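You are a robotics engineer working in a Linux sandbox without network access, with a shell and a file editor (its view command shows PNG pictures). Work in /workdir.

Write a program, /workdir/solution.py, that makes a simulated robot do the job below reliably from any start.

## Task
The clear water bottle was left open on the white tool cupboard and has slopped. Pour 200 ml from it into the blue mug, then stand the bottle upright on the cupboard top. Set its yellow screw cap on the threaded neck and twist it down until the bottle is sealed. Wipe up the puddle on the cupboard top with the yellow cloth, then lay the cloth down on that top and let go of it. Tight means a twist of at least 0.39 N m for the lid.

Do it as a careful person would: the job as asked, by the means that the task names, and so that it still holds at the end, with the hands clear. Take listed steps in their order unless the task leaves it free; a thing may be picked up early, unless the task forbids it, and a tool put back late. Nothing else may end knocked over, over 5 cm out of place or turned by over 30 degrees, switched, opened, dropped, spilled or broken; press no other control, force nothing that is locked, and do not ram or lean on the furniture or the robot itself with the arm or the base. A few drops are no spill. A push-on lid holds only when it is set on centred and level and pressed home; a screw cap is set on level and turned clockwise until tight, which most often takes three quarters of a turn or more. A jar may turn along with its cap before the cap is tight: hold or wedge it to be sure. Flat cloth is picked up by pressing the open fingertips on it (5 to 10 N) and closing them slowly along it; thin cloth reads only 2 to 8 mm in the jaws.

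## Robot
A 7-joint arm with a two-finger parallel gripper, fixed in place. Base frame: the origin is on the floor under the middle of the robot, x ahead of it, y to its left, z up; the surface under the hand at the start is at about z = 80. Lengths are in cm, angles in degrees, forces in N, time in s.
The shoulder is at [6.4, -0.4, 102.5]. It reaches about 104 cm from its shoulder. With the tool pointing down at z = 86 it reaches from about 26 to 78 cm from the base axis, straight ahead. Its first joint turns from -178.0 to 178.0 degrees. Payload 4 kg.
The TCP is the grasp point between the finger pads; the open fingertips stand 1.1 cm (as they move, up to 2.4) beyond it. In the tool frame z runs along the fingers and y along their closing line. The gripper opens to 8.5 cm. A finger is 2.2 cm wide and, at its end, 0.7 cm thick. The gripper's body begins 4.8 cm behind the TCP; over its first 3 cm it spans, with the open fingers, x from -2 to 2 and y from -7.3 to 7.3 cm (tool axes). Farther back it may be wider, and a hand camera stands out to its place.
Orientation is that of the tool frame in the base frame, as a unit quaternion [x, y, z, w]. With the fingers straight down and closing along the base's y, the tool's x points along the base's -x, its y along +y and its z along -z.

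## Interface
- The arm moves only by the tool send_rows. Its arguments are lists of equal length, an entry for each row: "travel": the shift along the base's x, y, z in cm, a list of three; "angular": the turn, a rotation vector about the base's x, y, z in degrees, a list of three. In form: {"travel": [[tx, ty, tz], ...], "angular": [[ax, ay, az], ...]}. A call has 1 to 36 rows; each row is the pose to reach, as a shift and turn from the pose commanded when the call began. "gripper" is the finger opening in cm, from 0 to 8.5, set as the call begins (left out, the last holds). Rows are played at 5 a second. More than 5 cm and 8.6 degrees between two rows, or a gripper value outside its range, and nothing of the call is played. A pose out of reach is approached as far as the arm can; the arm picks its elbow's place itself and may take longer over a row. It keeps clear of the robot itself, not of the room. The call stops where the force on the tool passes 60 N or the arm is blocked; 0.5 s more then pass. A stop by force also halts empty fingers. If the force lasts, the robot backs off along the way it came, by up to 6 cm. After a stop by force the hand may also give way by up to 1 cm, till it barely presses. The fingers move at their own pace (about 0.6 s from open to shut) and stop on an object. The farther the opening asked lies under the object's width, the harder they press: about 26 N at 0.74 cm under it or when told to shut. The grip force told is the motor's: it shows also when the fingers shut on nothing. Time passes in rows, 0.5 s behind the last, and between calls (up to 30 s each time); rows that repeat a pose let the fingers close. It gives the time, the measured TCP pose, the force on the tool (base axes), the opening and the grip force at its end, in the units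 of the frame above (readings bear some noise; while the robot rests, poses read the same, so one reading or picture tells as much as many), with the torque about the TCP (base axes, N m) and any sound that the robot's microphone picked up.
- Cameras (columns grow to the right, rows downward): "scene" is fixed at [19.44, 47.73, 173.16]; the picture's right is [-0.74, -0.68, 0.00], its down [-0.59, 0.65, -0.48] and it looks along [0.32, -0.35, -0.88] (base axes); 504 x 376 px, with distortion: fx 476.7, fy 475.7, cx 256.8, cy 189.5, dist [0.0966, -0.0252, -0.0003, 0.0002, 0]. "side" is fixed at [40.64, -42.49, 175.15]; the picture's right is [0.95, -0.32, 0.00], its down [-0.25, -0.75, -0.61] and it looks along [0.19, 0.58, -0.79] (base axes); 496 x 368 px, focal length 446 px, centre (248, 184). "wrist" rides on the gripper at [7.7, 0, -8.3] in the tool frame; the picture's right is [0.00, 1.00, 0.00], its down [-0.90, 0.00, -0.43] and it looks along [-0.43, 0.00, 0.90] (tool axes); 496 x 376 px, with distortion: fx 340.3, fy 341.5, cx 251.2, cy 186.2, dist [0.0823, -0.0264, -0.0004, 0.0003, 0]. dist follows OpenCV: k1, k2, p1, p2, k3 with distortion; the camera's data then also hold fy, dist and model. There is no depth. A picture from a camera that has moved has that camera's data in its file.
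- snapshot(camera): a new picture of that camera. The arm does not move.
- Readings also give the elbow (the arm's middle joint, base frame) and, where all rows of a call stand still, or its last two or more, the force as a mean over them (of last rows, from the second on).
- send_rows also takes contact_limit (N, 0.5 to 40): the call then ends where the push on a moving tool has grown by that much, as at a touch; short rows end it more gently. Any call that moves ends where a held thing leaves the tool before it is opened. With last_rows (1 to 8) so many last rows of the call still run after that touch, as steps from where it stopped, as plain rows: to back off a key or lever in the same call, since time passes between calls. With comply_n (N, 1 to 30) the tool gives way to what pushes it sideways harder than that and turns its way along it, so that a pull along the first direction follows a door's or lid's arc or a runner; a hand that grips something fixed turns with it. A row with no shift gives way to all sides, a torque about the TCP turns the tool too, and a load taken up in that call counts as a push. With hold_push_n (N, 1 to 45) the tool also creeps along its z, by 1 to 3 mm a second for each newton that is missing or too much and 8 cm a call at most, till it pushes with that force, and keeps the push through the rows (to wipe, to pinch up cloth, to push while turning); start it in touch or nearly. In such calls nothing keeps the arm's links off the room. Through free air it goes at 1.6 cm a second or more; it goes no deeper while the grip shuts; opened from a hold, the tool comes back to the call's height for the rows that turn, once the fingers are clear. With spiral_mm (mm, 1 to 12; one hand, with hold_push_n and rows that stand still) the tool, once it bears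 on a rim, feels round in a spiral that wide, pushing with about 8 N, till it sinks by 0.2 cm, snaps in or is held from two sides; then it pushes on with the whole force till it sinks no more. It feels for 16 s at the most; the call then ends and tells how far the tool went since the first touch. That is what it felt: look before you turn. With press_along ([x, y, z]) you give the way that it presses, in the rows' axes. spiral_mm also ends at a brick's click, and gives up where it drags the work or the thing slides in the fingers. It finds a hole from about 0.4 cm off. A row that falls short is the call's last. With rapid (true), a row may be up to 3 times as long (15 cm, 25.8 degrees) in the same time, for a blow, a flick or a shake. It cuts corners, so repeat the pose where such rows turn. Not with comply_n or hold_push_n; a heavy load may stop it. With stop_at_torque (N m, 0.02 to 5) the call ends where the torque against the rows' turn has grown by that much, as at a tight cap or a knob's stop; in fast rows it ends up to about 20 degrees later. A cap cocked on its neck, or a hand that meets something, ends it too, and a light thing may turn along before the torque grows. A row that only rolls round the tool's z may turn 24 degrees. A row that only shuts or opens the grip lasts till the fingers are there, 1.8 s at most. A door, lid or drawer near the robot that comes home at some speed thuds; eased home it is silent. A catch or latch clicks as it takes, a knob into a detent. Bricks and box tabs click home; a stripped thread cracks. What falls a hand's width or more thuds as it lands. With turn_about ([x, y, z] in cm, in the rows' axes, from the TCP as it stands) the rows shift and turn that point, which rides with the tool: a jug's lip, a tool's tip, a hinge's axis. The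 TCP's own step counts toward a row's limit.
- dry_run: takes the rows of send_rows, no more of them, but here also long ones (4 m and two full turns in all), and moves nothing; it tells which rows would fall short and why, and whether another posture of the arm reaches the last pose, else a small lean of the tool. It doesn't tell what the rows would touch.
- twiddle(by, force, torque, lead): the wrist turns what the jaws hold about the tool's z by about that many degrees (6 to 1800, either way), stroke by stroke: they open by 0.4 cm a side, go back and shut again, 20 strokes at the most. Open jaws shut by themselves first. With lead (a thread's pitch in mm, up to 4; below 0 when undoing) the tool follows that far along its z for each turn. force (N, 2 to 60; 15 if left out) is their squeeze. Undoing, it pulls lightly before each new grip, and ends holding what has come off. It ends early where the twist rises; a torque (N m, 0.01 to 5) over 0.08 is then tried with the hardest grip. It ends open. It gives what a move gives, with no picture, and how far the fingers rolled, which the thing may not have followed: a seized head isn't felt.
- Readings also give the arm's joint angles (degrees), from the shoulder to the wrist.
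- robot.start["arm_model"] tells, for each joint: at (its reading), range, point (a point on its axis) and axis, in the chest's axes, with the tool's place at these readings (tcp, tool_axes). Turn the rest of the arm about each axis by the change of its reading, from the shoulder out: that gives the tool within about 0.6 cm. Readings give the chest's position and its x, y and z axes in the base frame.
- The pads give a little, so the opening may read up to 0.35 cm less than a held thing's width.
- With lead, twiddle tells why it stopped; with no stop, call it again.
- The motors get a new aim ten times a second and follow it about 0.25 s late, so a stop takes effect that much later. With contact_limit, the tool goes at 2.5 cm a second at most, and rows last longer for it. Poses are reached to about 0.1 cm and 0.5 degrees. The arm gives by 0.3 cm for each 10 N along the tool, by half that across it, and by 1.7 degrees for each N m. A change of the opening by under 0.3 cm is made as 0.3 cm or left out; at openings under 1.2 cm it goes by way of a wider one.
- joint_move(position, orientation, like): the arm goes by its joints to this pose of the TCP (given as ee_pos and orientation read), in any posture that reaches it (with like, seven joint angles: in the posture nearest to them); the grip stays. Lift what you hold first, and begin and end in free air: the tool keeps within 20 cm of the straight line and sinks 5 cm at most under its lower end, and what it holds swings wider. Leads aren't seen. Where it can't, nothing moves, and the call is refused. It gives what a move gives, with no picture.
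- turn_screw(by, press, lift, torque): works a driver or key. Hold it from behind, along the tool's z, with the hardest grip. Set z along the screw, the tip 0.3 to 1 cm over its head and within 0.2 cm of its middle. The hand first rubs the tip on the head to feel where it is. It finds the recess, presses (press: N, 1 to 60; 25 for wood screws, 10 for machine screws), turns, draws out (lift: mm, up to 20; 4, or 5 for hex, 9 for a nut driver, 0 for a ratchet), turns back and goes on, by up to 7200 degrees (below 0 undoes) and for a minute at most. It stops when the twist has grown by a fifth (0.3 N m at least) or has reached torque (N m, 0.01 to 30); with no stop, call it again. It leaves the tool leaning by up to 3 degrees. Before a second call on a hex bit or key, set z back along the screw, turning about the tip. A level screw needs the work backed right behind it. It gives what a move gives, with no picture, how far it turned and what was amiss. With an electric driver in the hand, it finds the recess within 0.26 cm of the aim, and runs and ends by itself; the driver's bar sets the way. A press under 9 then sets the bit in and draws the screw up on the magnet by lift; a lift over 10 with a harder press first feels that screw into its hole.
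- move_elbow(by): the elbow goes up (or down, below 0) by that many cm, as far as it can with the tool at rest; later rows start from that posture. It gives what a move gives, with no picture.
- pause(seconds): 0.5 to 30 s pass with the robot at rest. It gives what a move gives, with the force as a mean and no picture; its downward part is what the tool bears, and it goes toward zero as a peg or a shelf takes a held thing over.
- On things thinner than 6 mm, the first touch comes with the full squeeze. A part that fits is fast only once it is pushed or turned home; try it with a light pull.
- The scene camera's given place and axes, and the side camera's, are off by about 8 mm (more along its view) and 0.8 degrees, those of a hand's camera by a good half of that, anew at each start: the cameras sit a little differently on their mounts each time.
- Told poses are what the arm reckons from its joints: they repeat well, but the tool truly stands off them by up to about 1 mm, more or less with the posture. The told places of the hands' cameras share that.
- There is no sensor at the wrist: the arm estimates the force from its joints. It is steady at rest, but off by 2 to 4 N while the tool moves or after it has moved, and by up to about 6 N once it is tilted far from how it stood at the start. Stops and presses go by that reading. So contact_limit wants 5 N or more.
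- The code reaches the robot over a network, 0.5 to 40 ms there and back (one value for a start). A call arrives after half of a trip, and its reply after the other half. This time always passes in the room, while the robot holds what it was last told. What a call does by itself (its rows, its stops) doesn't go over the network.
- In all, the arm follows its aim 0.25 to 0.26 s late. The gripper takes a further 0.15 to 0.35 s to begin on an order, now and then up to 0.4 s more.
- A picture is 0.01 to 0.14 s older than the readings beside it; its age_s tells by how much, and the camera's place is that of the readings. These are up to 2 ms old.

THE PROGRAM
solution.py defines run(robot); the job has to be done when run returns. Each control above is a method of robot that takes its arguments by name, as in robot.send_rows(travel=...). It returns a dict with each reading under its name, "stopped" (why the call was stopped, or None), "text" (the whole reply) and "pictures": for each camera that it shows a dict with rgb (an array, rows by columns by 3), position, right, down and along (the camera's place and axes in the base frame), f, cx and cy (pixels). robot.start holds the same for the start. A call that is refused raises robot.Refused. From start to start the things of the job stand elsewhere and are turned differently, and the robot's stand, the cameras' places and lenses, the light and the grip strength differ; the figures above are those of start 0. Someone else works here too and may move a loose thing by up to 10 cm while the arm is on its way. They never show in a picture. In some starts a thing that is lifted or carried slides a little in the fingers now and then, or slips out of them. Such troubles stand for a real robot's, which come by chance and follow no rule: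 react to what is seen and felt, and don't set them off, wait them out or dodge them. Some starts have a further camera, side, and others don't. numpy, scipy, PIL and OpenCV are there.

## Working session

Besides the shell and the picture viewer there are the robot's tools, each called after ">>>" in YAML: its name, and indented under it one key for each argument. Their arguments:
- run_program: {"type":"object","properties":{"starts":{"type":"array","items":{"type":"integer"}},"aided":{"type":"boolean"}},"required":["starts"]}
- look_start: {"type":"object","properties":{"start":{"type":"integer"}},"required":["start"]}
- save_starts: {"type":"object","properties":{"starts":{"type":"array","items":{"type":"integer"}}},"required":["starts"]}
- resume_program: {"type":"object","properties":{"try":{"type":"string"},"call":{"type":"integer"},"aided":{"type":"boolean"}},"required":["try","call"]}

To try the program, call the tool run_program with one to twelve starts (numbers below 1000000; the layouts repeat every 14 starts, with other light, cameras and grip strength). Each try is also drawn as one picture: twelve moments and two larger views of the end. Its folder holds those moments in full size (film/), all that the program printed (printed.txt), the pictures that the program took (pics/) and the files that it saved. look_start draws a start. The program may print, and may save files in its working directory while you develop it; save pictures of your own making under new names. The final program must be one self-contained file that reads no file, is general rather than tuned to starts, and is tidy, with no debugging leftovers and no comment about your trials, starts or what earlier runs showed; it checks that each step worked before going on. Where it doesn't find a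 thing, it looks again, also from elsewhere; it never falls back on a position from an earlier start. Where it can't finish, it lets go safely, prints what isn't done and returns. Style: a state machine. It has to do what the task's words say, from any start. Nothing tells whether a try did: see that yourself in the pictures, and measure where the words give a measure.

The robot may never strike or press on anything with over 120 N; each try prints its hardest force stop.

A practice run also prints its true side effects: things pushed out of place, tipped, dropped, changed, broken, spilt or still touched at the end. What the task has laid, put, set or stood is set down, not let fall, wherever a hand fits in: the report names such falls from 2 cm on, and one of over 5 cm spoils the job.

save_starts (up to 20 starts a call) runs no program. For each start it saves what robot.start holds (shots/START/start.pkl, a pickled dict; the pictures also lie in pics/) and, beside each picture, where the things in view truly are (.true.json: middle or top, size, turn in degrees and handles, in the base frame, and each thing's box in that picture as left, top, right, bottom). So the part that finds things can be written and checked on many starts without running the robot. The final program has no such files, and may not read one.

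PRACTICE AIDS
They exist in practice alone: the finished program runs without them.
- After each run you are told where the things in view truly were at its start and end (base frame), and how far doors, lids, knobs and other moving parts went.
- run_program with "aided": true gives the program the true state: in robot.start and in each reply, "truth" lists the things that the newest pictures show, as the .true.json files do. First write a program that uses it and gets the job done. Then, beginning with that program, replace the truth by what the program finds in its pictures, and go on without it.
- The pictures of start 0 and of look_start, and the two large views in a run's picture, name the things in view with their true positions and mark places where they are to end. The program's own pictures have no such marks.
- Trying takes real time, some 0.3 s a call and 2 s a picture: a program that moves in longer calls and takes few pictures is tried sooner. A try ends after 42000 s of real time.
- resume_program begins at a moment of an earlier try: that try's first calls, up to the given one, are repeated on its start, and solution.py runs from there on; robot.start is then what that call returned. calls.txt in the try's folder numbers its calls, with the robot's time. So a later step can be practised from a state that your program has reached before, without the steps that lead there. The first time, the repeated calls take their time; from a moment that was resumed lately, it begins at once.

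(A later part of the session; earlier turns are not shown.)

```bash
cd /workdir && cat src/p5_job.py
```

```text
from p4_job import *


# ------------------------------------------------------------------- the job

class Job:
    """The state machine. Each state is a method that returns the next one, or None at the end."""
    VISITS = 10  # to one state, at most
    WEIGHINGS = 4  # between two steps of the tilt
    FIRST_ML = 70  # of the step that starts the flow, at most

    def __init__(self, robot):
        self.refused = robot.Refused
        self.arm, self.room = Arm(robot), Room()
        self.eyes = Eyes(robot, self.arm, self.room)
        self.moves = Moves(self.arm, Kinematics(robot.start), self.room)
        self.visits = Counter()
        self.to_do = ["pour the water", "stand the bottle up", "seal the bottle", "wipe up the puddle",
                      "lay the cloth down"]
        self.held = None  # name of what is in the fingers
        self.home = None  # tool pose at which that was picked up
        self.confirmed = False  # whether a thing hidden from the last look was then seen in its place from elsewhere
        self.with_bottle = self.pour  # the state that follows once the bottle is in the hand
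        self.fill = USUAL_FILL  # ml in the bottle, and the doubt of that
        self.in_mug = 0.0
        self.stroke = None  # of the hand on the cap
        self.cap_in_hand = None  # middle of its underside, in the tool frame
        self.cap_look = None  # its yellow in the hand camera's picture
        self.cap_home = None  # where it lay
        self.wedge = None  # the way into the corner

    def run(self):
        state = self.survey
        try:
            while state:
                self.visits[state.__name__] += 1
                if self.visits[state.__name__] > self.VISITS:
                    raise Stuck(f"the step '{state.__name__}' keeps failing")
                state = state()
        except (Stuck, self.refused) as trouble:
            print(f"Stopped: {trouble}.")
            self.let_go()
        print(f"Not done: {', '.join(self.to_do)}." if self.to_do else "The job is done.")

    def finished(self, step):
        if step in self.to_do:
            self.to_do.remove(step)

    def let_go(self):
        """Puts what is held back where it came from, and takes the hand away."""
        arm = self.arm
        with suppress(self.refused):
            if self.held:
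                arm.move(self.home.raised_to(max(arm.pose.height, self.home.height + 2)), step=1.5, contact_limit=15)
                self.set_down(self.home.height + (2.0 if self.held == "cloth" else 0.0))
                arm.grip(min(arm.width + 2.5, 8.5))
            arm.move(arm.pose.moved(-6 * arm.pose.R[:, 2]), contact_limit=10)

    # ---------------------------------------------------- getting about, looking

    @staticmethod
    def need(plan, aim):
        if plan is None:
            raise Stuck(f"the arm finds no way to {aim}")
        return plan

    def travel(self, plan, opening):
        """Takes the empty hand to where a plan begins."""
        arm, kinematics = self.arm, self.moves.kinematics
        route = self.moves.planner.joint_route(arm.joints, plan.joints, arm.width)
        for pose, joints in zip([*map(kinematics.pose, route[:-1]), plan.path[0]], route):
            try:
                arrived = arm.swing(pose, joints)
            except self.refused:
                arrived = arm.play([*map(kinematics.pose, np.linspace(arm.joints, joints, 20)[1:-1]), pose, pose],
                                   contact_limit=20)
            if not arrived:
                raise Stuck("the arm was stopped on its way")
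        if abs(opening - arm.width) > 0.3:
            arm.grip(opening, rows=2)

    def look_at(self, target, distance, turn=-15, pitch=62, roll=0):
        self.travel(self.need(self.moves.view(self.eyes.pose_for, target, distance, turn, pitch, roll), "look"), 8.5)
        return self.eyes.look()

    def search(self, name):
        """Looks for a thing where it was last, then all over the top; gives the picture that shows it."""
        last, height = self.room.place_of(name), dict(bottle=16.0, mug=5.0).get(name, 0.0)
        spots = [] if last is None else [(last + height * UP, 50 if name == "cloth" else 36, -20, 70)]
        spots += [(self.room.point(u, v, height / 2), 50, turn, 70)
                  for u, v, turn in ((-22, 5, 0), (-2, -8, -30), (-14, 10, -50), (-26, -8, 20), (20, -8, -45))]
        for spot in spots:
            view = self.look_at(*spot)
            if name in view.found:
                return view
        raise Stuck(f"the {name} is nowhere to be seen")

    def find(self, name):
        """Looks for a thing from here, and else from elsewhere."""
        if name not in self.eyes.look().found:
            self.search(name)

    def last_look(self, name, aimed_at):
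        """The small shift that a thing needs after one more look, or None if it has to be planned for anew."""
        if name not in self.eyes.look().found and not self.confirmed:
            self.search(name)
            self.confirmed = apart(self.room.places[name], aimed_at) < 0.7
            return None
        self.confirmed = False
        shift = self.room.places[name] - aimed_at
        return shift if np.linalg.norm(shift) < 0.7 else None

    def set_down(self, height):
        """Lowers what is held until it bears, at a little under that height of the TCP at the latest."""
        arm = self.arm
        for _ in range(3):
            before = arm.force[2]
            if not arm.touch(min(height - 0.25 - arm.pose.height, 0) * UP) or arm.pose.height < height + 0.2:
                return
            if arm.force[2] - before > 5:
                return

    # ------------------------------------------------------------------ survey

    def survey(self):
        """Finds the cupboard and the things on it."""
        eyes, room = self.eyes, self.room
        if not eyes.guess_cupboard():
            return self.look_round
        views = []
        for u, v, h, *how in ((-21, 7, 6, 50, -10, 70, 0), (3, -6, 0, 44, -35, 68, 0), (-23, 11, 9, 42, -40, 60, -90)):
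            views.append(self.look_at(room.point(u, v, h), *how))
            fit = eyes.fit_cupboard()
        if fit < 0.5:
            return self.look_round
        for name in ("puddle", "cloth"):
            if not any(name in view.found for view in views):
                self.search(name)
        for name in 2 * ("mug", "bottle", "cap"):
            if not eyes.is_sure_of(name):
                self.search(name)
        eyes.renew_fixed()
        eyes.learn_blue()
        return self.take_bottle

    def look_round(self):
        """Takes new pictures, with the hand turned and a little higher."""
        arm = self.arm
        arm.move(arm.pose.turned(UP, np.copysign(50, arm.joints[6]), arm.pose.p).moved(2 * UP), contact_limit=15)
        self.eyes.snap()
        self.eyes.renew_fixed()
        return self.survey

    # ----------------------------------------------------------------- pouring

    def take_bottle(self):
        arm, moves, aimed_at = self.arm, self.moves, self.room.places["bottle"]
        plan = self.need(moves.grasp(), "grasp the bottle")
        moves.grip_pitch, opening = plan.detail
        moves.grip_height = GRASP_HEIGHT
        self.travel(plan, opening)
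        shift = self.last_look("bottle", aimed_at)
        if shift is None:
            return self.take_bottle
        grasp = plan.path[-1].moved(shift)
        arm.move(grasp.backed(5.5))
        arm.move(grasp, grasp, step=1.2)
        arm.grip(5.3, rows=5)
        if not 5.45 < arm.width < 6.4:
            return self.release_bottle
        self.held, self.home = "bottle", grasp
        self.eyes.forget("bottle")
        lifted = grasp.moved(CARRY_HEIGHT * UP)
        return self.with_bottle if self.carry([lifted]) and self.carry([lifted.backed(5.5)]) else self.release_bottle

    def holds_bottle(self):
        """Whether the bottle is still in the fingers and has not slid far down."""
        if self.arm.width < 5.45:
            return False
        height = self.eyes.height_of_grip(self.arm.pose.R @ pointing(0, self.moves.grip_pitch).T @ pointing(0, 0))
        if height is not None and height > GRASP_HEIGHT + 1.1:
            self.moves.grip_height = height
        return self.moves.grip_height == GRASP_HEIGHT

    def carry(self, poses):
        """Moves the bottle gently, a short leg at a time; False as soon as it has slipped."""
        rows = through([self.arm.pose, *poses], 1.2)
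        for leg in np.array_split(np.arange(len(rows)), int(np.ceil(len(rows) / 7))):
            self.arm.play([rows[i] for i in leg])
            if not self.holds_bottle():
                return False
        return True

    def release_bottle(self):
        """Stands a bottle that sits badly in the fingers where it is, to take it anew."""
        arm = self.arm
        if self.held and arm.width > 5.45:
            self.set_down(GRASP_HEIGHT)
        self.leave_bottle()
        return self.take_bottle

    def leave_bottle(self):
        arm = self.arm
        arm.grip(8.5)
        self.held = None
        self.eyes.forget("bottle")
        self.room.places["bottle"] = at_height(arm.pose.p, 0)
        arm.move(arm.pose.backed(6), arm.pose.backed(9).moved(11 * UP), step=2.0)
        self.find("bottle")

    def pour(self):
        arm = self.arm
        way, heading, side = self.need(self.moves.pour(), "pour").detail
        if not self.carry(way):
            return self.release_bottle
        pose_at, flow = partial(self.moves.pour_pose, heading, side), Flow(*self.fill)
        tilt = flow.safe_tilt
        arm.play([pose_at(angle) for angle in np.linspace(0, tilt, 20)])
        if self.holds_bottle():
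            if self.visits["pour"] > 3 or not self.eyes.mug_has_moved():
                tilt = self.meter_out(flow, pose_at, tilt)
                self.in_mug, self.fill = self.in_mug + flow.poured, (flow.remaining, 15.0)
            self.with_bottle = self.stand_bottle
        arm.play([pose_at(angle) for angle in np.linspace(tilt, 0, 18)])
        return self.stand_bottle if self.holds_bottle() else self.release_bottle

    def meter_out(self, flow, pose_at, tilt):
        """Tips the bottle in a few steps, weighing it between them; gives the tilt it ends at.

        A large pour cannot be reckoned closely, so it is aimed a little short."""
        arm, upright = self.arm, pose_at(0).R.T @ UP
        wanted = 0.9 * (TARGET_ML - self.in_mug)

        def true_tilt():
            return np.degrees(np.arccos((arm.pose.R @ upright)[2]))

        def turn(tilts, rows):
            arm.play([pose_at(angle) for angle in tilts])
            flow.turned(rows, true_tilt(), arm.time)
            return tilts[-1]

        flow.time, flow.tilt, weighings = arm.time, tilt, self.WEIGHINGS
        for _ in range(40):
            soon, later = flow.outcomes(0, [1.1, 3.5])
            if soon > wanted or arm.width < 5.45:
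                break
            if weighings >= self.WEIGHINGS and tilt < 97 and later < wanted:
                amount = wanted + 5 if flow.poured > 15 else min(wanted + 5, flow.poured + self.FIRST_ML)
                steps = np.arange(1, 98.6 - tilt, 0.5)
                step = np.interp(amount, flow.outcomes(steps, 3.8, caution=1), steps)
                rows = int(np.ceil(step / flow.ON))
                tilt, weighings = turn(np.linspace(tilt, tilt + step, rows + 1)[1:], rows), 0
            else:
                arm.rest()
                flow.weighed(arm.force[2], true_tilt(), arm.time)
                weighings += 1
        wait = np.abs(flow.outcomes(0, flow.ROW * np.arange(7)) - wanted).argmin()
        return turn([tilt] * wait + [tilt - flow.BACK * row for row in range(1, 7)], 6)

    def stand_bottle(self):
        plan = self.need(self.moves.stand(), "stand the bottle up")
        if not self.carry(plan.detail):
            return self.release_bottle
        self.set_down(plan.path[0].height)
        self.leave_bottle()
        self.finished("stand the bottle up")
        return self.check_mug

    def check_mug(self):
        """Reads the mug's level until two views agree; what is missing is poured after."""
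        readings = []
        for turn, pitch in ((10, 54), (-35, 58), (-60, 52), (35, 62)):
            view = self.look_at(at_height(self.room.places["mug"], 7), 24, turn, pitch)
            reading = water_in_mug(view if "mug" in view.found else self.search("mug"))
            if reading is None:
                continue
            if agreeing := [other for other in readings if abs(other - reading) < 6]:
                self.in_mug = np.mean([reading, *agreeing])
                break
            readings.append(reading)
        if self.in_mug < TARGET_ML - 7 and self.visits["check_mug"] < 4:
            self.eyes.renew_fixed()
            self.eyes.learn_blue()
            self.with_bottle = self.pour
            return self.take_bottle
        if abs(self.in_mug - TARGET_ML) < 20:
            self.finished("pour the water")
        print(f"The mug holds {self.in_mug:.0f} ml.")
        return self.take_cap

    # ----------------------------------------------------------------- capping

    def take_cap(self):
        arm, aimed_at = self.arm, self.room.places["cap"]
        plan = self.need(self.moves.pick_cap(), "pick the cap up")
        self.travel(plan, CAP_OPENING)
        shift = self.last_look("cap", aimed_at)
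        if shift is None:
            return self.take_cap
        grip, high, self.stroke = plan.detail
        grip = grip.moved(shift)
        arm.move(grip.moved(1.5 * UP), grip.moved(0.5 * UP), grip, grip, step=2.0)
        arm.settle_at(grip)
        arm.grip(2.5)
        self.held, self.home, self.cap_home = "cap", grip, self.room.places["cap"]
        self.cap_in_hand = arm.pose.to_local(self.cap_home) * [1, 0, 1]
        view = self.eyes.snap()
        self.cap_look = view.yellow * view.paint(cylinder(self.cap_home, CAP_RADIUS + 0.3, CAP_HEIGHT + 0.3, -0.1))
        if not self.holds_cap():
            return self.put_cap_back
        self.eyes.forget("cap")
        arm.move(grip.moved(2 * UP), high)
        return self.set_cap

    def holds_cap(self):
        return 2.85 < self.arm.width < 3.45

    def cap_sits_well(self, view):
        """Whether the cap is still where it was gripped."""
        return self.holds_cap() and (view.yellow * self.cap_look).sum() > 0.9 * (self.cap_look ** 2).sum()

    def put_cap_back(self):
        """Sets a cap that sits badly in the fingers down again, to take it anew."""
        arm = self.arm
        if self.holds_cap():
            arm.move(arm.pose.raised_to(max(arm.pose.height, BOTTLE_HEIGHT + 5)))
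            arm.move(self.home.raised_to(arm.pose.height), self.home.moved(1.5 * UP))
            self.set_down(self.home.height)
        arm.grip(CAP_OPENING)
        arm.move(arm.pose.moved(5 * UP))
        self.held = None
        self.room.places["cap"] = at_height(self.home.to_base(self.cap_in_hand), 0)
        self.search("cap")
        return self.take_cap

    def over_neck(self, height):
        """Tool pose that holds the cap's underside at that height on the bottle's axis."""
        axes = pointing(self.stroke.heading, 90 - self.stroke.lean)
        return Pose(at_height(self.room.places["bottle"], height) - axes @ self.cap_in_hand, axes)

    def set_cap(self):
        arm, aimed_at = self.arm, self.room.places["bottle"]
        arm.move(sighting(aimed_at, self.over_neck(0).R, PAST_CAP))
        view = self.eyes.look(skip=("cap",))
        if not (self.cap_sits_well(view) and "bottle" in view.found and apart(self.room.places["bottle"], aimed_at) < 1.5):
            return self.put_cap_back
        near = self.over_neck(BOTTLE_HEIGHT + 0.6)
        arm.move(near.moved(1.5 * UP), near, near, step=1.5)
        arm.settle_at(near, 0.07)
        arm.touch(-2.0 * UP, step=0.15)
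        arm.press(8, -UP)
        if arm.pose.to_base(self.cap_in_hand)[2] - TOP > CAP_SEAT + 0.6:
            arm.move(arm.pose.moved(2 * UP))
            return self.set_cap if self.visits["set_cap"] % 2 else self.put_cap_back
        self.held = None
        return self.thread_cap

    def unload(self, along):
        """Takes the push along a direction off, so that the hand stays put when it opens."""
        for _ in range(4):
            push = -self.arm.force @ along
            if push < 3.5:
                return
            self.arm.play([self.arm.pose.moved(-0.045 * push * along)] * 2)

    def thread_cap(self):
        """Runs the cap down stroke by stroke. Once it seats, the bottle merely turns along."""
        arm, (heading, lean, span) = self.arm, self.stroke
        axis = at_height(self.room.places["bottle"], CAP_SEAT + 0.15)
        start = cap_grip(axis, heading, lean, 0.25)
        for _ in range(int(np.ceil(430 / span))):
            arm.grip(0, rows=3)
            arm.press(8, -UP, rows=4)
            arm.press(8, -UP, arc(arm.pose, -UP, span, axis))
            self.unload(-UP)
            arm.grip(4.6, rows=2)
            arm.play([*arc(start, -UP, span, axis)[::-1], start, start])
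        arm.move(start.moved(3 * UP), sighting(axis, start.R))
        self.eyes.shapes["bottle"] = CAPPED
        self.eyes.shapes.pop("cap", None)
        self.eyes.current.pop("bottle", None)
        self.eyes.look()
        return self.tighten_cap

    def tighten_cap(self):
        """Carries the bottle by its cap to where it can be tilted into the corner."""
        arm, aimed_at = self.arm, self.room.places["bottle"]
        plan = self.need(self.moves.wedge(), "wedge the bottle in the corner")
        self.travel(plan, 4.6)
        shift = self.last_look("bottle", aimed_at)
        if shift is None:
            return self.tighten_cap
        self.wedge = plan.detail
        grip, stood = self.wedge.grip.moved(shift), self.wedge.stood
        arm.move(grip.moved(1.5 * UP), grip, grip, step=1.5)
        arm.settle_at(grip)
        arm.grip(0)
        self.held, self.home = "bottle", stood
        self.cap_in_hand = arm.pose.to_local(at_height(aimed_at + shift, CAP_SEAT)) * [1, 0, 1]
        arm.move(grip.moved(1.2 * UP), step=0.4)
        if self.holds_cap():
            arm.move(stood.moved(1.2 * UP), step=1.0)
        if not self.holds_cap():
            return self.regrip_cap
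        if not arm.touch(-2.0 * UP, limit=7, step=0.15):
            return self.cap_came_off
        return self.twist_in_corner if arm.pose.height < stood.height + 0.3 else self.regrip_cap

    def leave_cap(self):
        """Opens the fingers on the bottle's cap and looks where the bottle stands."""
        arm, under = self.arm, self.arm.pose.to_base(self.cap_in_hand)
        arm.grip(4.8)
        self.held = None
        arm.move(arm.pose.moved(3 * UP), sighting(under, arm.pose.R))
        self.eyes.forget("bottle")
        self.room.places["bottle"] = at_height(under, 0)
        self.find("bottle")

    def regrip_cap(self):
        """Stands a bottle that has slid in the fingers down, to take it anew."""
        if self.holds_cap():
            self.set_down(self.home.height)
        self.leave_cap()
        return self.tighten_cap

    def cap_came_off(self):
        """The bottle did not come along, so the thread has not taken: the cap has to be set on anew."""
        self.held, self.home = "cap", Pose(self.cap_home - self.arm.pose.R @ self.cap_in_hand, self.arm.pose.R)
        self.eyes.shapes = dict(SHAPES)
        self.eyes.current.pop("bottle", None)
        return self.put_cap_back

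    def twist_in_corner(self):
        arm, (_, stood, tilting, away, slide) = self.arm, self.wedge
        on_axis, down = self.cap_in_hand, stood.R.T @ -UP
        self.home = stood
        arm.play([stood, *tilting])
        wedged = arm.touch(-(slide + 2.5) * away, limit=12, step=0.5)
        twist = self.twist(on_axis, down) if wedged and self.holds_cap() else 0.0
        turned = tilting[-1].R.T @ arm.pose.R
        back = [Pose(pose.to_base(on_axis - turned @ on_axis), pose.R @ turned) for pose in [*tilting[::-1], stood]]
        arm.move(back[0], step=0.7)
        arm.play(back)
        arm.touch(-1.2 * UP)
        self.leave_cap()
        if twist < TIGHT_NM and self.visits["twist_in_corner"] < 3:
            return self.tighten_cap
        if twist >= TIGHT_NM:
            self.finished("seal the bottle")
        print(f"The cap took a twist of {twist:.2f} N m.")
        return self.check_puddle

    def twist(self, on_axis, down):
        """Turns the cap of the wedged bottle in strokes, pushing ever harder; gives the greatest twist felt."""
        arm, touched, twists = self.arm, self.arm.pose.p, [0.0]
        axis = arm.pose.R @ down

        def turning(degrees, step):
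            return arc(arm.pose, axis, degrees, arm.pose.to_base(on_axis), step)

        def pads_slip():
            return (arm.pose.p - touched) @ axis > 0.55

        for push in min(arm.squeeze, 36.0) * np.array([0.86, 0.98, 1.08]):
            arm.press(push, axis, rows=12)
            idle, turned = arm.torque @ axis, 0.0
            while turned < WEDGE_TWIST and not pads_slip():
                arm.press(push, axis, turning(WEDGE_TWIST / 2, 2.0))
                twists.append(idle - arm.torque @ axis)
                turned += WEDGE_TWIST / 2
            slipped = pads_slip()
            self.unload(axis)
            if slipped:
                break
            arm.play(turning(-turned, 4.0))
        return max(twists)

    # ------------------------------------------------------------------ wiping

    def check_puddle(self):
        """Takes a fresh look at the puddle and at what stands beside it."""
        self.look_at(self.room.place_of("puddle") + 6 * self.room.frame.R[:, 0], 46, -35, 68)
        return self.take_cloth

    def take_cloth(self):
        arm = self.arm
        self.search("cloth")
        plan = self.need(self.moves.pinch(), "pick the cloth up")
        self.travel(plan, CLOTH_OPENING)
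        pinch = plan.path[-1]
        arm.move(pinch.moved(3 * UP))
        arm.touch(-3.5 * UP, limit=5, step=0.2)
        arm.press(7, -UP, rows=5)
        for opening in (5.2, 3.9, 2.6, 1.3, 0):
            arm.press(7, -UP, rows=4, gripper=opening)
        self.held, self.home = "cloth", pinch
        arm.move(arm.pose.moved(5 * UP), step=1.0)
        arm.move(plan.path[0], step=2.0)
        self.eyes.snap()
        return self.wipe if self.holds_cloth() else self.take_cloth

    def holds_cloth(self):
        if self.arm.width < 0.15:
            self.held = None
        return self.held is not None

    def wipe(self):
        arm = self.arm
        (above, poses), lifted = self.need(self.moves.wipe(), "wipe").detail, arm.pose
        arm.move(above, poses[0].moved(1.5 * UP), step=2.0)
        if self.holds_cloth():
            arm.press(7, -UP, rows=8)
            for goal in [*poses[1:], *poses[-2::-1]]:
                arm.press(7, -UP, through([arm.pose, goal.raised_to(arm.pose.height)], 0.9))
        arm.move(arm.pose.raised_to(lifted.height), lifted, step=2.0)
        return self.lay_cloth if self.holds_cloth() else self.take_cloth

    def lay_cloth(self):
        arm = self.arm
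        arm.move(arm.pose.raised_to(5.5), step=1.5)
        arm.touch(-2.0 * UP, limit=5)
        arm.grip(6.0)
        self.held = None
        arm.move(arm.pose.moved(15 * UP))
        return self.check_top

    def check_top(self):
        """Sees that the cloth lies on the top and that the puddle is gone."""
        self.search("cloth")
        self.finished("lay the cloth down")
        place = self.room.place_of("puddle")
        self.eyes.forget("puddle")
        wet = self.look_at(place, 36, -35, 68).found.get("puddle")
        if wet is None or apart(wet, place) > 14:
            self.finished("wipe up the puddle")
        elif self.visits["check_top"] < 3:
            return self.take_cloth
        return None


def run(robot):
    Job(robot).run()
```

```bash
cd /workdir && cat src/p1_core.py
```

```text
"""Pour 200 ml into the mug, seal the bottle and wipe up the puddle.

The job is a state machine (class Job). Each state looks, plans, acts, checks
the outcome and names the next state. Lengths are in cm, angles in degrees.

The bottle is too light to resist the twist that seals it. So once the cap is
run down, the hand tilts the bottle by its cap and wedges its foot into the
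corner between the wall and the parts cabinet for the last part of the turn.
"""
from collections import Counter, namedtuple
from contextlib import suppress
from functools import partial
from itertools import product
from operator import itemgetter

import cv2
import numpy as np
from scipy.ndimage import map_coordinates
from scipy.optimize import least_squares
from scipy.spatial.transform import Rotation

UP = np.array([0.0, 0.0, 1.0])
TOP = 80.0  # height of the cupboard top
LEAN_BACK = 16.0  # of the upper arm at most, because of the mast behind it

# The furniture, from the middle of the top: u to the right, v to the wall, h up.
HALF_WIDTH, HALF_DEPTH, WALL = 40.0, 20.0, 21.1
CABINET_LEFT, CABINET_RIGHT, CABINET_FRONT, CABINET_HEIGHT = -5.0, 35.0, 3.25, 29.2

# The things of the job.
BOTTLE_HEIGHT, BOTTLE_RADIUS, FOOT_RADIUS, LIP_RADIUS = 21.3, 3.05, 2.5, 1.1
BORE_HEIGHTS = [0.3, 0.9, 13.8, 15.1, 17.0, 18.6, 19.2, BOTTLE_HEIGHT]
BORE_RADII = [2.55, 3.03, 3.03, 2.55, 1.83, 1.23, 1.12, 1.1]  # of the bottle's inside at those heights
RING_HEIGHT, RING_RADIUS = 19.6, 1.55  # of the yellow ring round its neck
GRASP_HEIGHT = 10.5  # of the TCP on the bottle
CAP_HEIGHT, CAP_RADIUS = 1.3, 1.6
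CAP_SEAT = 20.4  # height of the cap's lower edge once it is screwed down
MUG_HEIGHT, MUG_RADIUS, MUG_BORE, MUG_FLOOR = 9.5, 3.85, 3.3, 0.4
TAPE_HEIGHT, TAPE_RADIUS = 2.5, 5.6

TARGET_ML = 200.0
USUAL_FILL = 370.0, 30.0  # ml in an opened bottle, and the doubt of that
TIGHT_NM = 0.39


class Stuck(Exception):
    """The job cannot go on."""


# ------------------------------------------------------------------ geometry

def unit(vector):
    return np.asarray(vector, float) / np.linalg.norm(vector)


def rotation(axis, degrees):
    """Rotation matrix about an axis; a stack of them for several angles."""
    return Rotation.from_rotvec(np.multiply.outer(np.radians(degrees), unit(axis))).as_matrix()


def turn_between(first, second):
    """Rotation vector, in degrees, that takes one set of axes to another."""
    return Rotation.from_matrix(second @ first.T).as_rotvec(degrees=True)


def direction(heading, pitch=0.0):
    """Unit vector with a heading about the vertical and a pitch below level."""
    heading, pitch = np.radians([heading, pitch])
    return np.array([np.cos(heading) * np.cos(pitch), np.sin(heading) * np.cos(pitch), -np.sin(pitch)])


def heading_of(vector):
    return np.degrees(np.arctan2(vector[1], vector[0]))


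def pointing(heading, pitch):
    """Axes with z along that direction and x, the camera's side, on top."""
    x, z = direction(heading, pitch - 90), direction(heading, pitch)
    return np.column_stack([x, np.cross(z, x), z])


def at_height(point, height):
    """The point above or below this one at a height over the cupboard top."""
    return np.array([point[0], point[1], TOP + height])


def apart(first, second):
    """Level distance between two points."""
    return np.hypot(first[0] - second[0], first[1] - second[1])


def circle(centre, radius, count=48):
    angle = np.linspace(0, 2 * np.pi, count, endpoint=False)
    return centre + radius * np.column_stack([np.cos(angle), np.sin(angle), 0 * angle])


def cylinder(foot, radius, high, low=0.0):
    """Points on both rims of an upright cylinder."""
    return np.vstack([circle(at_height(foot, height), radius) for height in (low, high)])


def area_of(outline):
    return cv2.contourArea(outline[:, :2].astype(np.float32))


def middle_of(outline):
    moments = cv2.moments(outline[:, :2].astype(np.float32))
    return np.array([moments["m10"] / moments["m00"], moments["m01"] / moments["m00"], TOP])


class Pose(namedtuple("Pose", "p R")):
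    """A place and a set of axes in the base frame."""

    def moved(self, shift):
        return Pose(self.p + shift, self.R)

    def turned(self, axis, degrees, about):
        turn = rotation(axis, degrees)
        return Pose(about + turn @ (self.p - about), turn @ self.R)

    def backed(self, distance):
        """The pose drawn back along the level part of its z."""
        return self.moved(-distance * direction(heading_of(self.R[:, 2])))

    def raised_to(self, height):
        return Pose(at_height(self.p, height), self.R)

    @property
    def height(self):
        return self.p[2] - TOP

    def to_base(self, points):
        return np.asarray(points, float) @ self.R.T + self.p

    def to_local(self, points):
        return (np.asarray(points, float) - self.p) @ self.R


def through(poses, step=3.0, turn_step=7.5):
    """Rows that lead from the first pose through the others in bounded steps."""
    rows = []
    for start, goal in zip(poses, poses[1:]):
        shift, turn = goal.p - start.p, turn_between(start.R, goal.R)
        count = int(np.ceil(max(np.linalg.norm(shift) / step, np.linalg.norm(turn) / turn_step, 1)))
        parts = np.arange(1, count + 1) / count
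        turns = Rotation.from_rotvec(np.outer(parts, turn), degrees=True).as_matrix()
        rows += [Pose(start.p + part * shift, each @ start.R) for part, each in zip(parts, turns)]
    return rows


def dense(poses):
    return [poses[0], *through(poses)]


def arc(pose, axis, degrees, about, step=7.5):
    """Rows that turn a pose about an axis through a point."""
    count = int(np.ceil(abs(degrees) / step))
    return [pose.turned(axis, degrees * i / count, about) for i in range(1, count + 1)]


# ------------------------------------------------------- the arm and the room

class Kinematics:
    """The arm's joints, both ways; the inverse keeps the elbow up."""

    def __init__(self, start):
        model = start["arm_model"]
        chest = Pose(np.array(start["chest position"]), np.array(start["chest axes"]).T)
        self.limits = np.array(model["range"])
        self.at = np.array(model["at"])
        self.points = chest.to_base(model["point"])
        self.axes = np.array(model["axis"]) @ chest.R.T
        self.tool = Pose(chest.to_base(model["tcp"]), chest.R @ np.array(model["tool_axes"]).T)
        (tcp,), (self.straight,), (points,) = self.forward(np.zeros((1, 7)))
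        self.shoulder = np.array([*points[0, :2], points[1, 2]])
        self.upper, self.fore, self.hand = np.diff([points[1, 2], points[3, 2], points[5, 2], tcp[2]])

    def forward(self, joints):
        """TCP, tool axes and the joints' places for each row of joint angles."""
        axes, shift, points = np.eye(3), np.zeros((len(joints), 3)), []
        for point, axis, change in zip(self.points, self.axes, (joints - self.at).T):
            points.append(axes @ point + shift)
            axes = axes @ rotation(axis, change)
            shift = points[-1] - axes @ point
        return axes @ self.tool.p + shift, axes @ self.tool.R, np.stack(points, 1)

    def pose(self, joints):
        (tcp,), (axes,), _ = self.forward(joints[None])
        return Pose(tcp, axes)

    def inverse(self, path, bend):
        """Joint angles along a path, with the wrist bent one way (1) or the other (-1)."""
        axes = np.array([pose.R for pose in path])
        x, y, z = (np.array([pose.p for pose in path]) - self.hand * axes[:, :, 2] - self.shoulder).T
        out, swing = np.hypot(x, y), np.arctan2(y, x)
        cosine = (out * out + z * z - self.upper ** 2 - self.fore ** 2) / (2 * self.upper * self.fore)
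        elbow = np.arccos(np.clip(cosine, -1, 1))
        lift = np.arctan2(out, z) - np.arctan2(self.fore * np.sin(elbow), self.upper + self.fore * np.cos(elbow))
        forearm = Rotation.from_euler("ZY", np.column_stack([swing, lift + elbow])).as_matrix()
        wrist = forearm.transpose(0, 2, 1) @ axes @ self.straight.T
        twist = np.unwrap(-np.arctan2(bend * wrist[:, 1, 2], bend * wrist[:, 0, 2]))
        roll = np.unwrap(-np.arctan2(bend * wrist[:, 2, 1], -bend * wrist[:, 2, 0]))
        flex = bend * np.arccos(np.clip(wrist[:, 2, 2], -1, 1))
        return np.degrees(np.column_stack([swing, lift, 0 * swing, elbow, twist, flex, roll]))


def fingertip(opening):
    """How far the fingertips stand beyond the TCP."""
    return np.interp(opening, [0, 3.2, 5.2, 6.5, 8.5], [2.4, 2.3, 2.05, 1.75, 1.1])


def hand_balls(opening):
    """Balls (x, y, z, radius in the tool frame) round the fingers, and round the rest of the hand."""
    half, tip = opening / 2, fingertip(opening)
    fingers = [(x, side * (half + 0.35), tip - 0.4, 0.45) for x in (-0.7, 0.7) for side in (-1, 1)]
    fingers += [(0, side * (half + 0.7), tip - 3.3, 1.2) for side in (-1, 1)]
    body = [(0, side * (3.3 + 0.45 * half), -6.0, 2.1) for side in (-1, 1)]
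    body += [(0, 0, z, 4.4) for z in (-9.5, -14, -19, -25, -31)]
    body += [(8.4, 0, -10.2, 2.9), (5.5, 2.2, -19, 3.2), (5.5, -2.2, -19, 3.2)]
    return np.array(fingers), np.array(body)


class Room:
    """Where the cupboard stands and where the things on it were last seen."""

    def __init__(self):
        self.frame = None
        self.places = {}  # name -> middle of the thing's foot
        self.handle = None  # heading of the mug's handle
        self.outlines = {}  # name -> polygon on the top, for the cloth and the puddle

    @property
    def ahead(self):
        """Heading towards the wall."""
        return heading_of(self.frame.R[:, 1])

    def point(self, u, v, h=0.0):
        return self.frame.to_base([u, v, h])

    def place_of(self, name):
        """Where a thing was last seen, or None."""
        return middle_of(self.outlines[name]) if name in self.outlines else self.places.get(name)

    def on_top(self, point, margin=0.0):
        u, v, _ = self.frame.to_local(point)
        return min(HALF_WIDTH - abs(u), HALF_DEPTH - abs(v)) > margin

    def cylinders(self):
        """The standing things as (name, foot, radius, height)."""
        sizes = dict(bottle=[(BOTTLE_RADIUS, 15.0), (1.9, BOTTLE_HEIGHT + 0.5)], cap=[(CAP_RADIUS, CAP_HEIGHT)],
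                     mug=[(MUG_RADIUS, MUG_HEIGHT)], tape=[(TAPE_RADIUS, TAPE_HEIGHT)])
        found = [(name, foot, *size) for name, foot in self.places.items() for size in sizes[name]]
        if "mug" in self.places and self.handle is not None:
            found += [("mug", self.places["mug"] + out * direction(self.handle), 1.3, height)
                      for out, height in ((4.8, 8.7), (6.6, 7.8))]
        return found

    def distance(self, points, skip=()):
        """Distance from each point to the nearest obstacle that is not skipped."""
        local = self.frame.to_local(points)
        nearest = WALL - local[..., 1]
        boxes = [("top", (-HALF_WIDTH, -HALF_DEPTH - 2, -TOP), (HALF_WIDTH, WALL, 0)),
                 ("cabinet", (CABINET_LEFT, CABINET_FRONT, 0), (CABINET_RIGHT, WALL, CABINET_HEIGHT)),
                 ("handles", (CABINET_LEFT + 2, CABINET_FRONT - 1.6, 4), (CABINET_RIGHT, WALL, CABINET_HEIGHT - 3)),
                 ("brackets", (CABINET_LEFT + 3, WALL - 9, 0), (CABINET_RIGHT, WALL, CABINET_HEIGHT + 9)),
                 ("peg rail", (-58, WALL - 10, 60.5), (-5, WALL, 70))]
        for name, low, high in boxes:
            if name not in skip:
                beyond = np.maximum(np.maximum(low - local, local - high), 0)
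                nearest = np.minimum(nearest, np.linalg.norm(beyond, axis=-1))
        for name, foot, radius, height in self.cylinders():
            if name not in skip:
                offset = points - foot
                out = np.maximum(np.linalg.norm(offset[..., :2], axis=-1) - radius, 0)
                nearest = np.minimum(nearest, np.hypot(out, np.maximum(offset[..., 2] - height, 0)))
        return nearest

    def free_radius(self, point, skip=()):
        """Radius of the bare, dry patch of the top round a point."""
        u, v, _ = self.frame.to_local(point)
        gaps = [HALF_WIDTH - abs(u), HALF_DEPTH - abs(v), self.distance(at_height(point, 1.0), ("top", *skip))]
        gaps += [-cv2.pointPolygonTest(outline[:, :2].astype(np.float32), (point[0], point[1]), True)
                 for name, outline in self.outlines.items() if name not in skip]
        return min(gaps)

    def in_sight(self, eye, target):
        """Whether the furniture leaves the line between two points free."""
        line = eye + np.outer(np.linspace(0, 0.93, 40), target - eye)
        return self.distance(line, ("top", "brackets", *self.places)).min() > 0


Plan = namedtuple("Plan", "cost joints path detail")


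class Planner:
    """Rates paths of the tool by their room to the obstacles and to the joints' limits."""

    def __init__(self, kinematics, room):
        self.kinematics, self.room = kinematics, room

    def clearances(self, joints, opening, skip=(), load=None):
        """Least distance to the room of the fingers with their load, and of the rest."""
        tcp, axes, points = self.kinematics.forward(joints)

        def gap(balls, ignored):
            centres = tcp[:, None] + balls[:, :3] @ axes.transpose(0, 2, 1)
            return (self.room.distance(centres, ignored) - balls[:, 3]).min()

        fingers, body = hand_balls(opening)
        if load is not None:
            fingers = np.vstack([fingers, load])
        forearm = np.stack([points[:, 5] + part * (points[:, 3] - points[:, 5]) for part in (0.3, 0.6, 1)], 1)
        rest = min(gap(body, skip), self.room.distance(forearm).min() - 5.3)
        return gap(fingers, ("top", *skip)), rest

    def rate(self, path, opening, skip=(), load=None, bends=(1, -1), penalty=0.0, detail=None):
        """The path as a Plan with its better wrist bend, or None if it cannot be driven."""
        plans = []
        for bend in bends:
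            joints = self.kinematics.inverse(path, bend)
            low, high = self.kinematics.limits.T
            spare = np.minimum(joints - low, high - joints).min(0)
            slack = [*((spare - [5, 5, 5, 5, 15, 5, 15]) / [20, 15, 20, 15, 40, 15, 40]),
                     (joints[:, 1].min() + LEAN_BACK) / 8, (joints[:, 3].min() - 18) / 20,
                     (np.abs(joints[:, 5]).min() - 10) / 20]
            if min(slack) > 0:
                fingers, rest = self.clearances(joints, opening, skip, load)
                slack += [fingers / 1.5, (rest - 0.3) / 2.5]
            if min(slack) > 0:
                shortfall = np.maximum(1 - np.array(slack), 0)
                cost = (shortfall ** 2).sum() + (shortfall[-2:] ** 4).sum() * 3 + np.abs(joints[0, 4]) / 900
                plans.append(Plan(cost + penalty, joints[0], path, detail))
        return best(plans)

    def joint_route(self, start, goal, opening):
        """Postures between which the joints can run straight, with the arm drawn in where needed."""
        def drawn_in(joints, lift, elbow):
            return np.array([joints[0], lift, 0, elbow, *joints[4:]])

        def room_on(route):
            joints = np.vstack([np.linspace(a, b, 25) for a, b in zip(route, route[1:])])
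            lowest = self.kinematics.forward(joints)[0][:, 2].min() - TOP
            return min(*self.clearances(joints, opening), lowest - 3.0)

        routes = [[start, goal]]
        for arm in product((-10, 0, 10, 20, 30, 40), (70, 85, 100, 115, 130)):
            routes += [[start, drawn_in(start + part * (goal - start), *arm), goal] for part in (0.3, 0.5, 0.7)]
            routes += [[start, drawn_in(start, *arm), drawn_in(goal, *arm), goal]]
        routes.sort(key=lambda route: np.abs(np.diff(route, axis=0)[:, :4]).sum() + 10 * len(route))
        wanted = min(3.0, 0.8 * room_on([start, start]), 0.8 * room_on([goal, goal]))
        route = next((route for route in routes if room_on(route) >= wanted), None) or max(routes, key=room_on)
        if room_on(route) < min(wanted, 0.5) - 0.3:
            raise Stuck("the arm finds no free way")
        return [each for a, b in zip(route, route[1:]) for each in self._legs(a, b)]

    def _legs(self, start, goal):
        """Splits a joint move until the tool keeps near its straight line in each part."""
        tcp = self.kinematics.forward(np.linspace(start, goal, 15))[0]
        bulge = np.linalg.norm(tcp - np.linspace(tcp[0], tcp[-1], 15), axis=1).max()
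        if bulge < 12 and tcp[:, 2].min() > min(tcp[0, 2], tcp[-1, 2]) - 2.5:
            return [goal]
        middle = (start + goal) / 2
        return self._legs(start, middle) + self._legs(middle, goal)


def best(plans):
    return min((plan for plan in plans if plan), key=lambda plan: plan.cost, default=None)


class Arm:
    """The robot's controls in terms of poses, and its latest readings."""

    def __init__(self, robot):
        self.robot = robot
        self._note(robot.start)

    def _note(self, reply):
        self.pose = Pose(np.array(reply["ee_pos"], float), Rotation.from_quat(reply["orientation"]).as_matrix())
        self.joints = np.array(reply["joint angles"], float)
        self.force = np.array(reply.get("mean force", reply["force"]), float)
        self.torque = np.array(reply["wrist_torque"], float)
        self.width, self.squeeze = reply["grip_width"], reply["grasp_force"]
        self.time, self.stopped = reply["time"], reply["stopped"]

    @property
    def bend(self):
        return 1 if self.joints[5] >= 0 else -1

    def play(self, path, **options):
        """Plays the poses as rows; False if the robot stopped on the way."""
        rows = through([self.pose, *path], 4.0, 8.0)
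        calls = int(np.ceil(len(rows) / 36))
        for index in np.array_split(np.arange(len(rows)), calls):
            self._note(self.robot.send_rows(
                travel=[(rows[i].p - self.pose.p).tolist() for i in index],
                angular=[turn_between(self.pose.R, rows[i].R).tolist() for i in index], **options))
            if self.stopped:
                return False
        return True

    def move(self, *goals, step=2.5, **options):
        """Goes straight through the poses; False if the robot stopped on the way."""
        return self.play(through([self.pose, *goals], step), **options)

    def settle_at(self, goal, within=0.12):
        """Takes out what is left between the tool and a pose nearby."""
        if np.linalg.norm(goal.p - self.pose.p) > within:
            self.play([goal, goal])

    def touch(self, shift, limit=6.0, step=0.25):
        """Goes by that shift at most; True if it met something."""
        return not self.move(self.pose.moved(shift), step=step, contact_limit=limit)

    def press(self, newtons, along, path=None, rows=6, **options):
        """Pushes that hard along a direction, standing still or following a path."""
        return self.play(path or [self.pose] * rows, hold_push_n=newtons, press_along=along.tolist(), **options)

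    def grip(self, opening, rows=4):
        self.play([self.pose] * rows, gripper=opening)

    def rest(self, seconds=0.5):
        self._note(self.robot.pause(seconds=seconds))

    def swing(self, pose, joints):
        """Goes to a pose by the joints, in the posture given."""
        self._note(self.robot.joint_move(position=pose.p.tolist(), like=joints.tolist(),
                                         orientation=Rotation.from_matrix(pose.R).as_quat().tolist()))
        if not self.stopped and np.linalg.norm(pose.p - self.pose.p) > 0.3:
            self.rest()
        return not self.stopped
```

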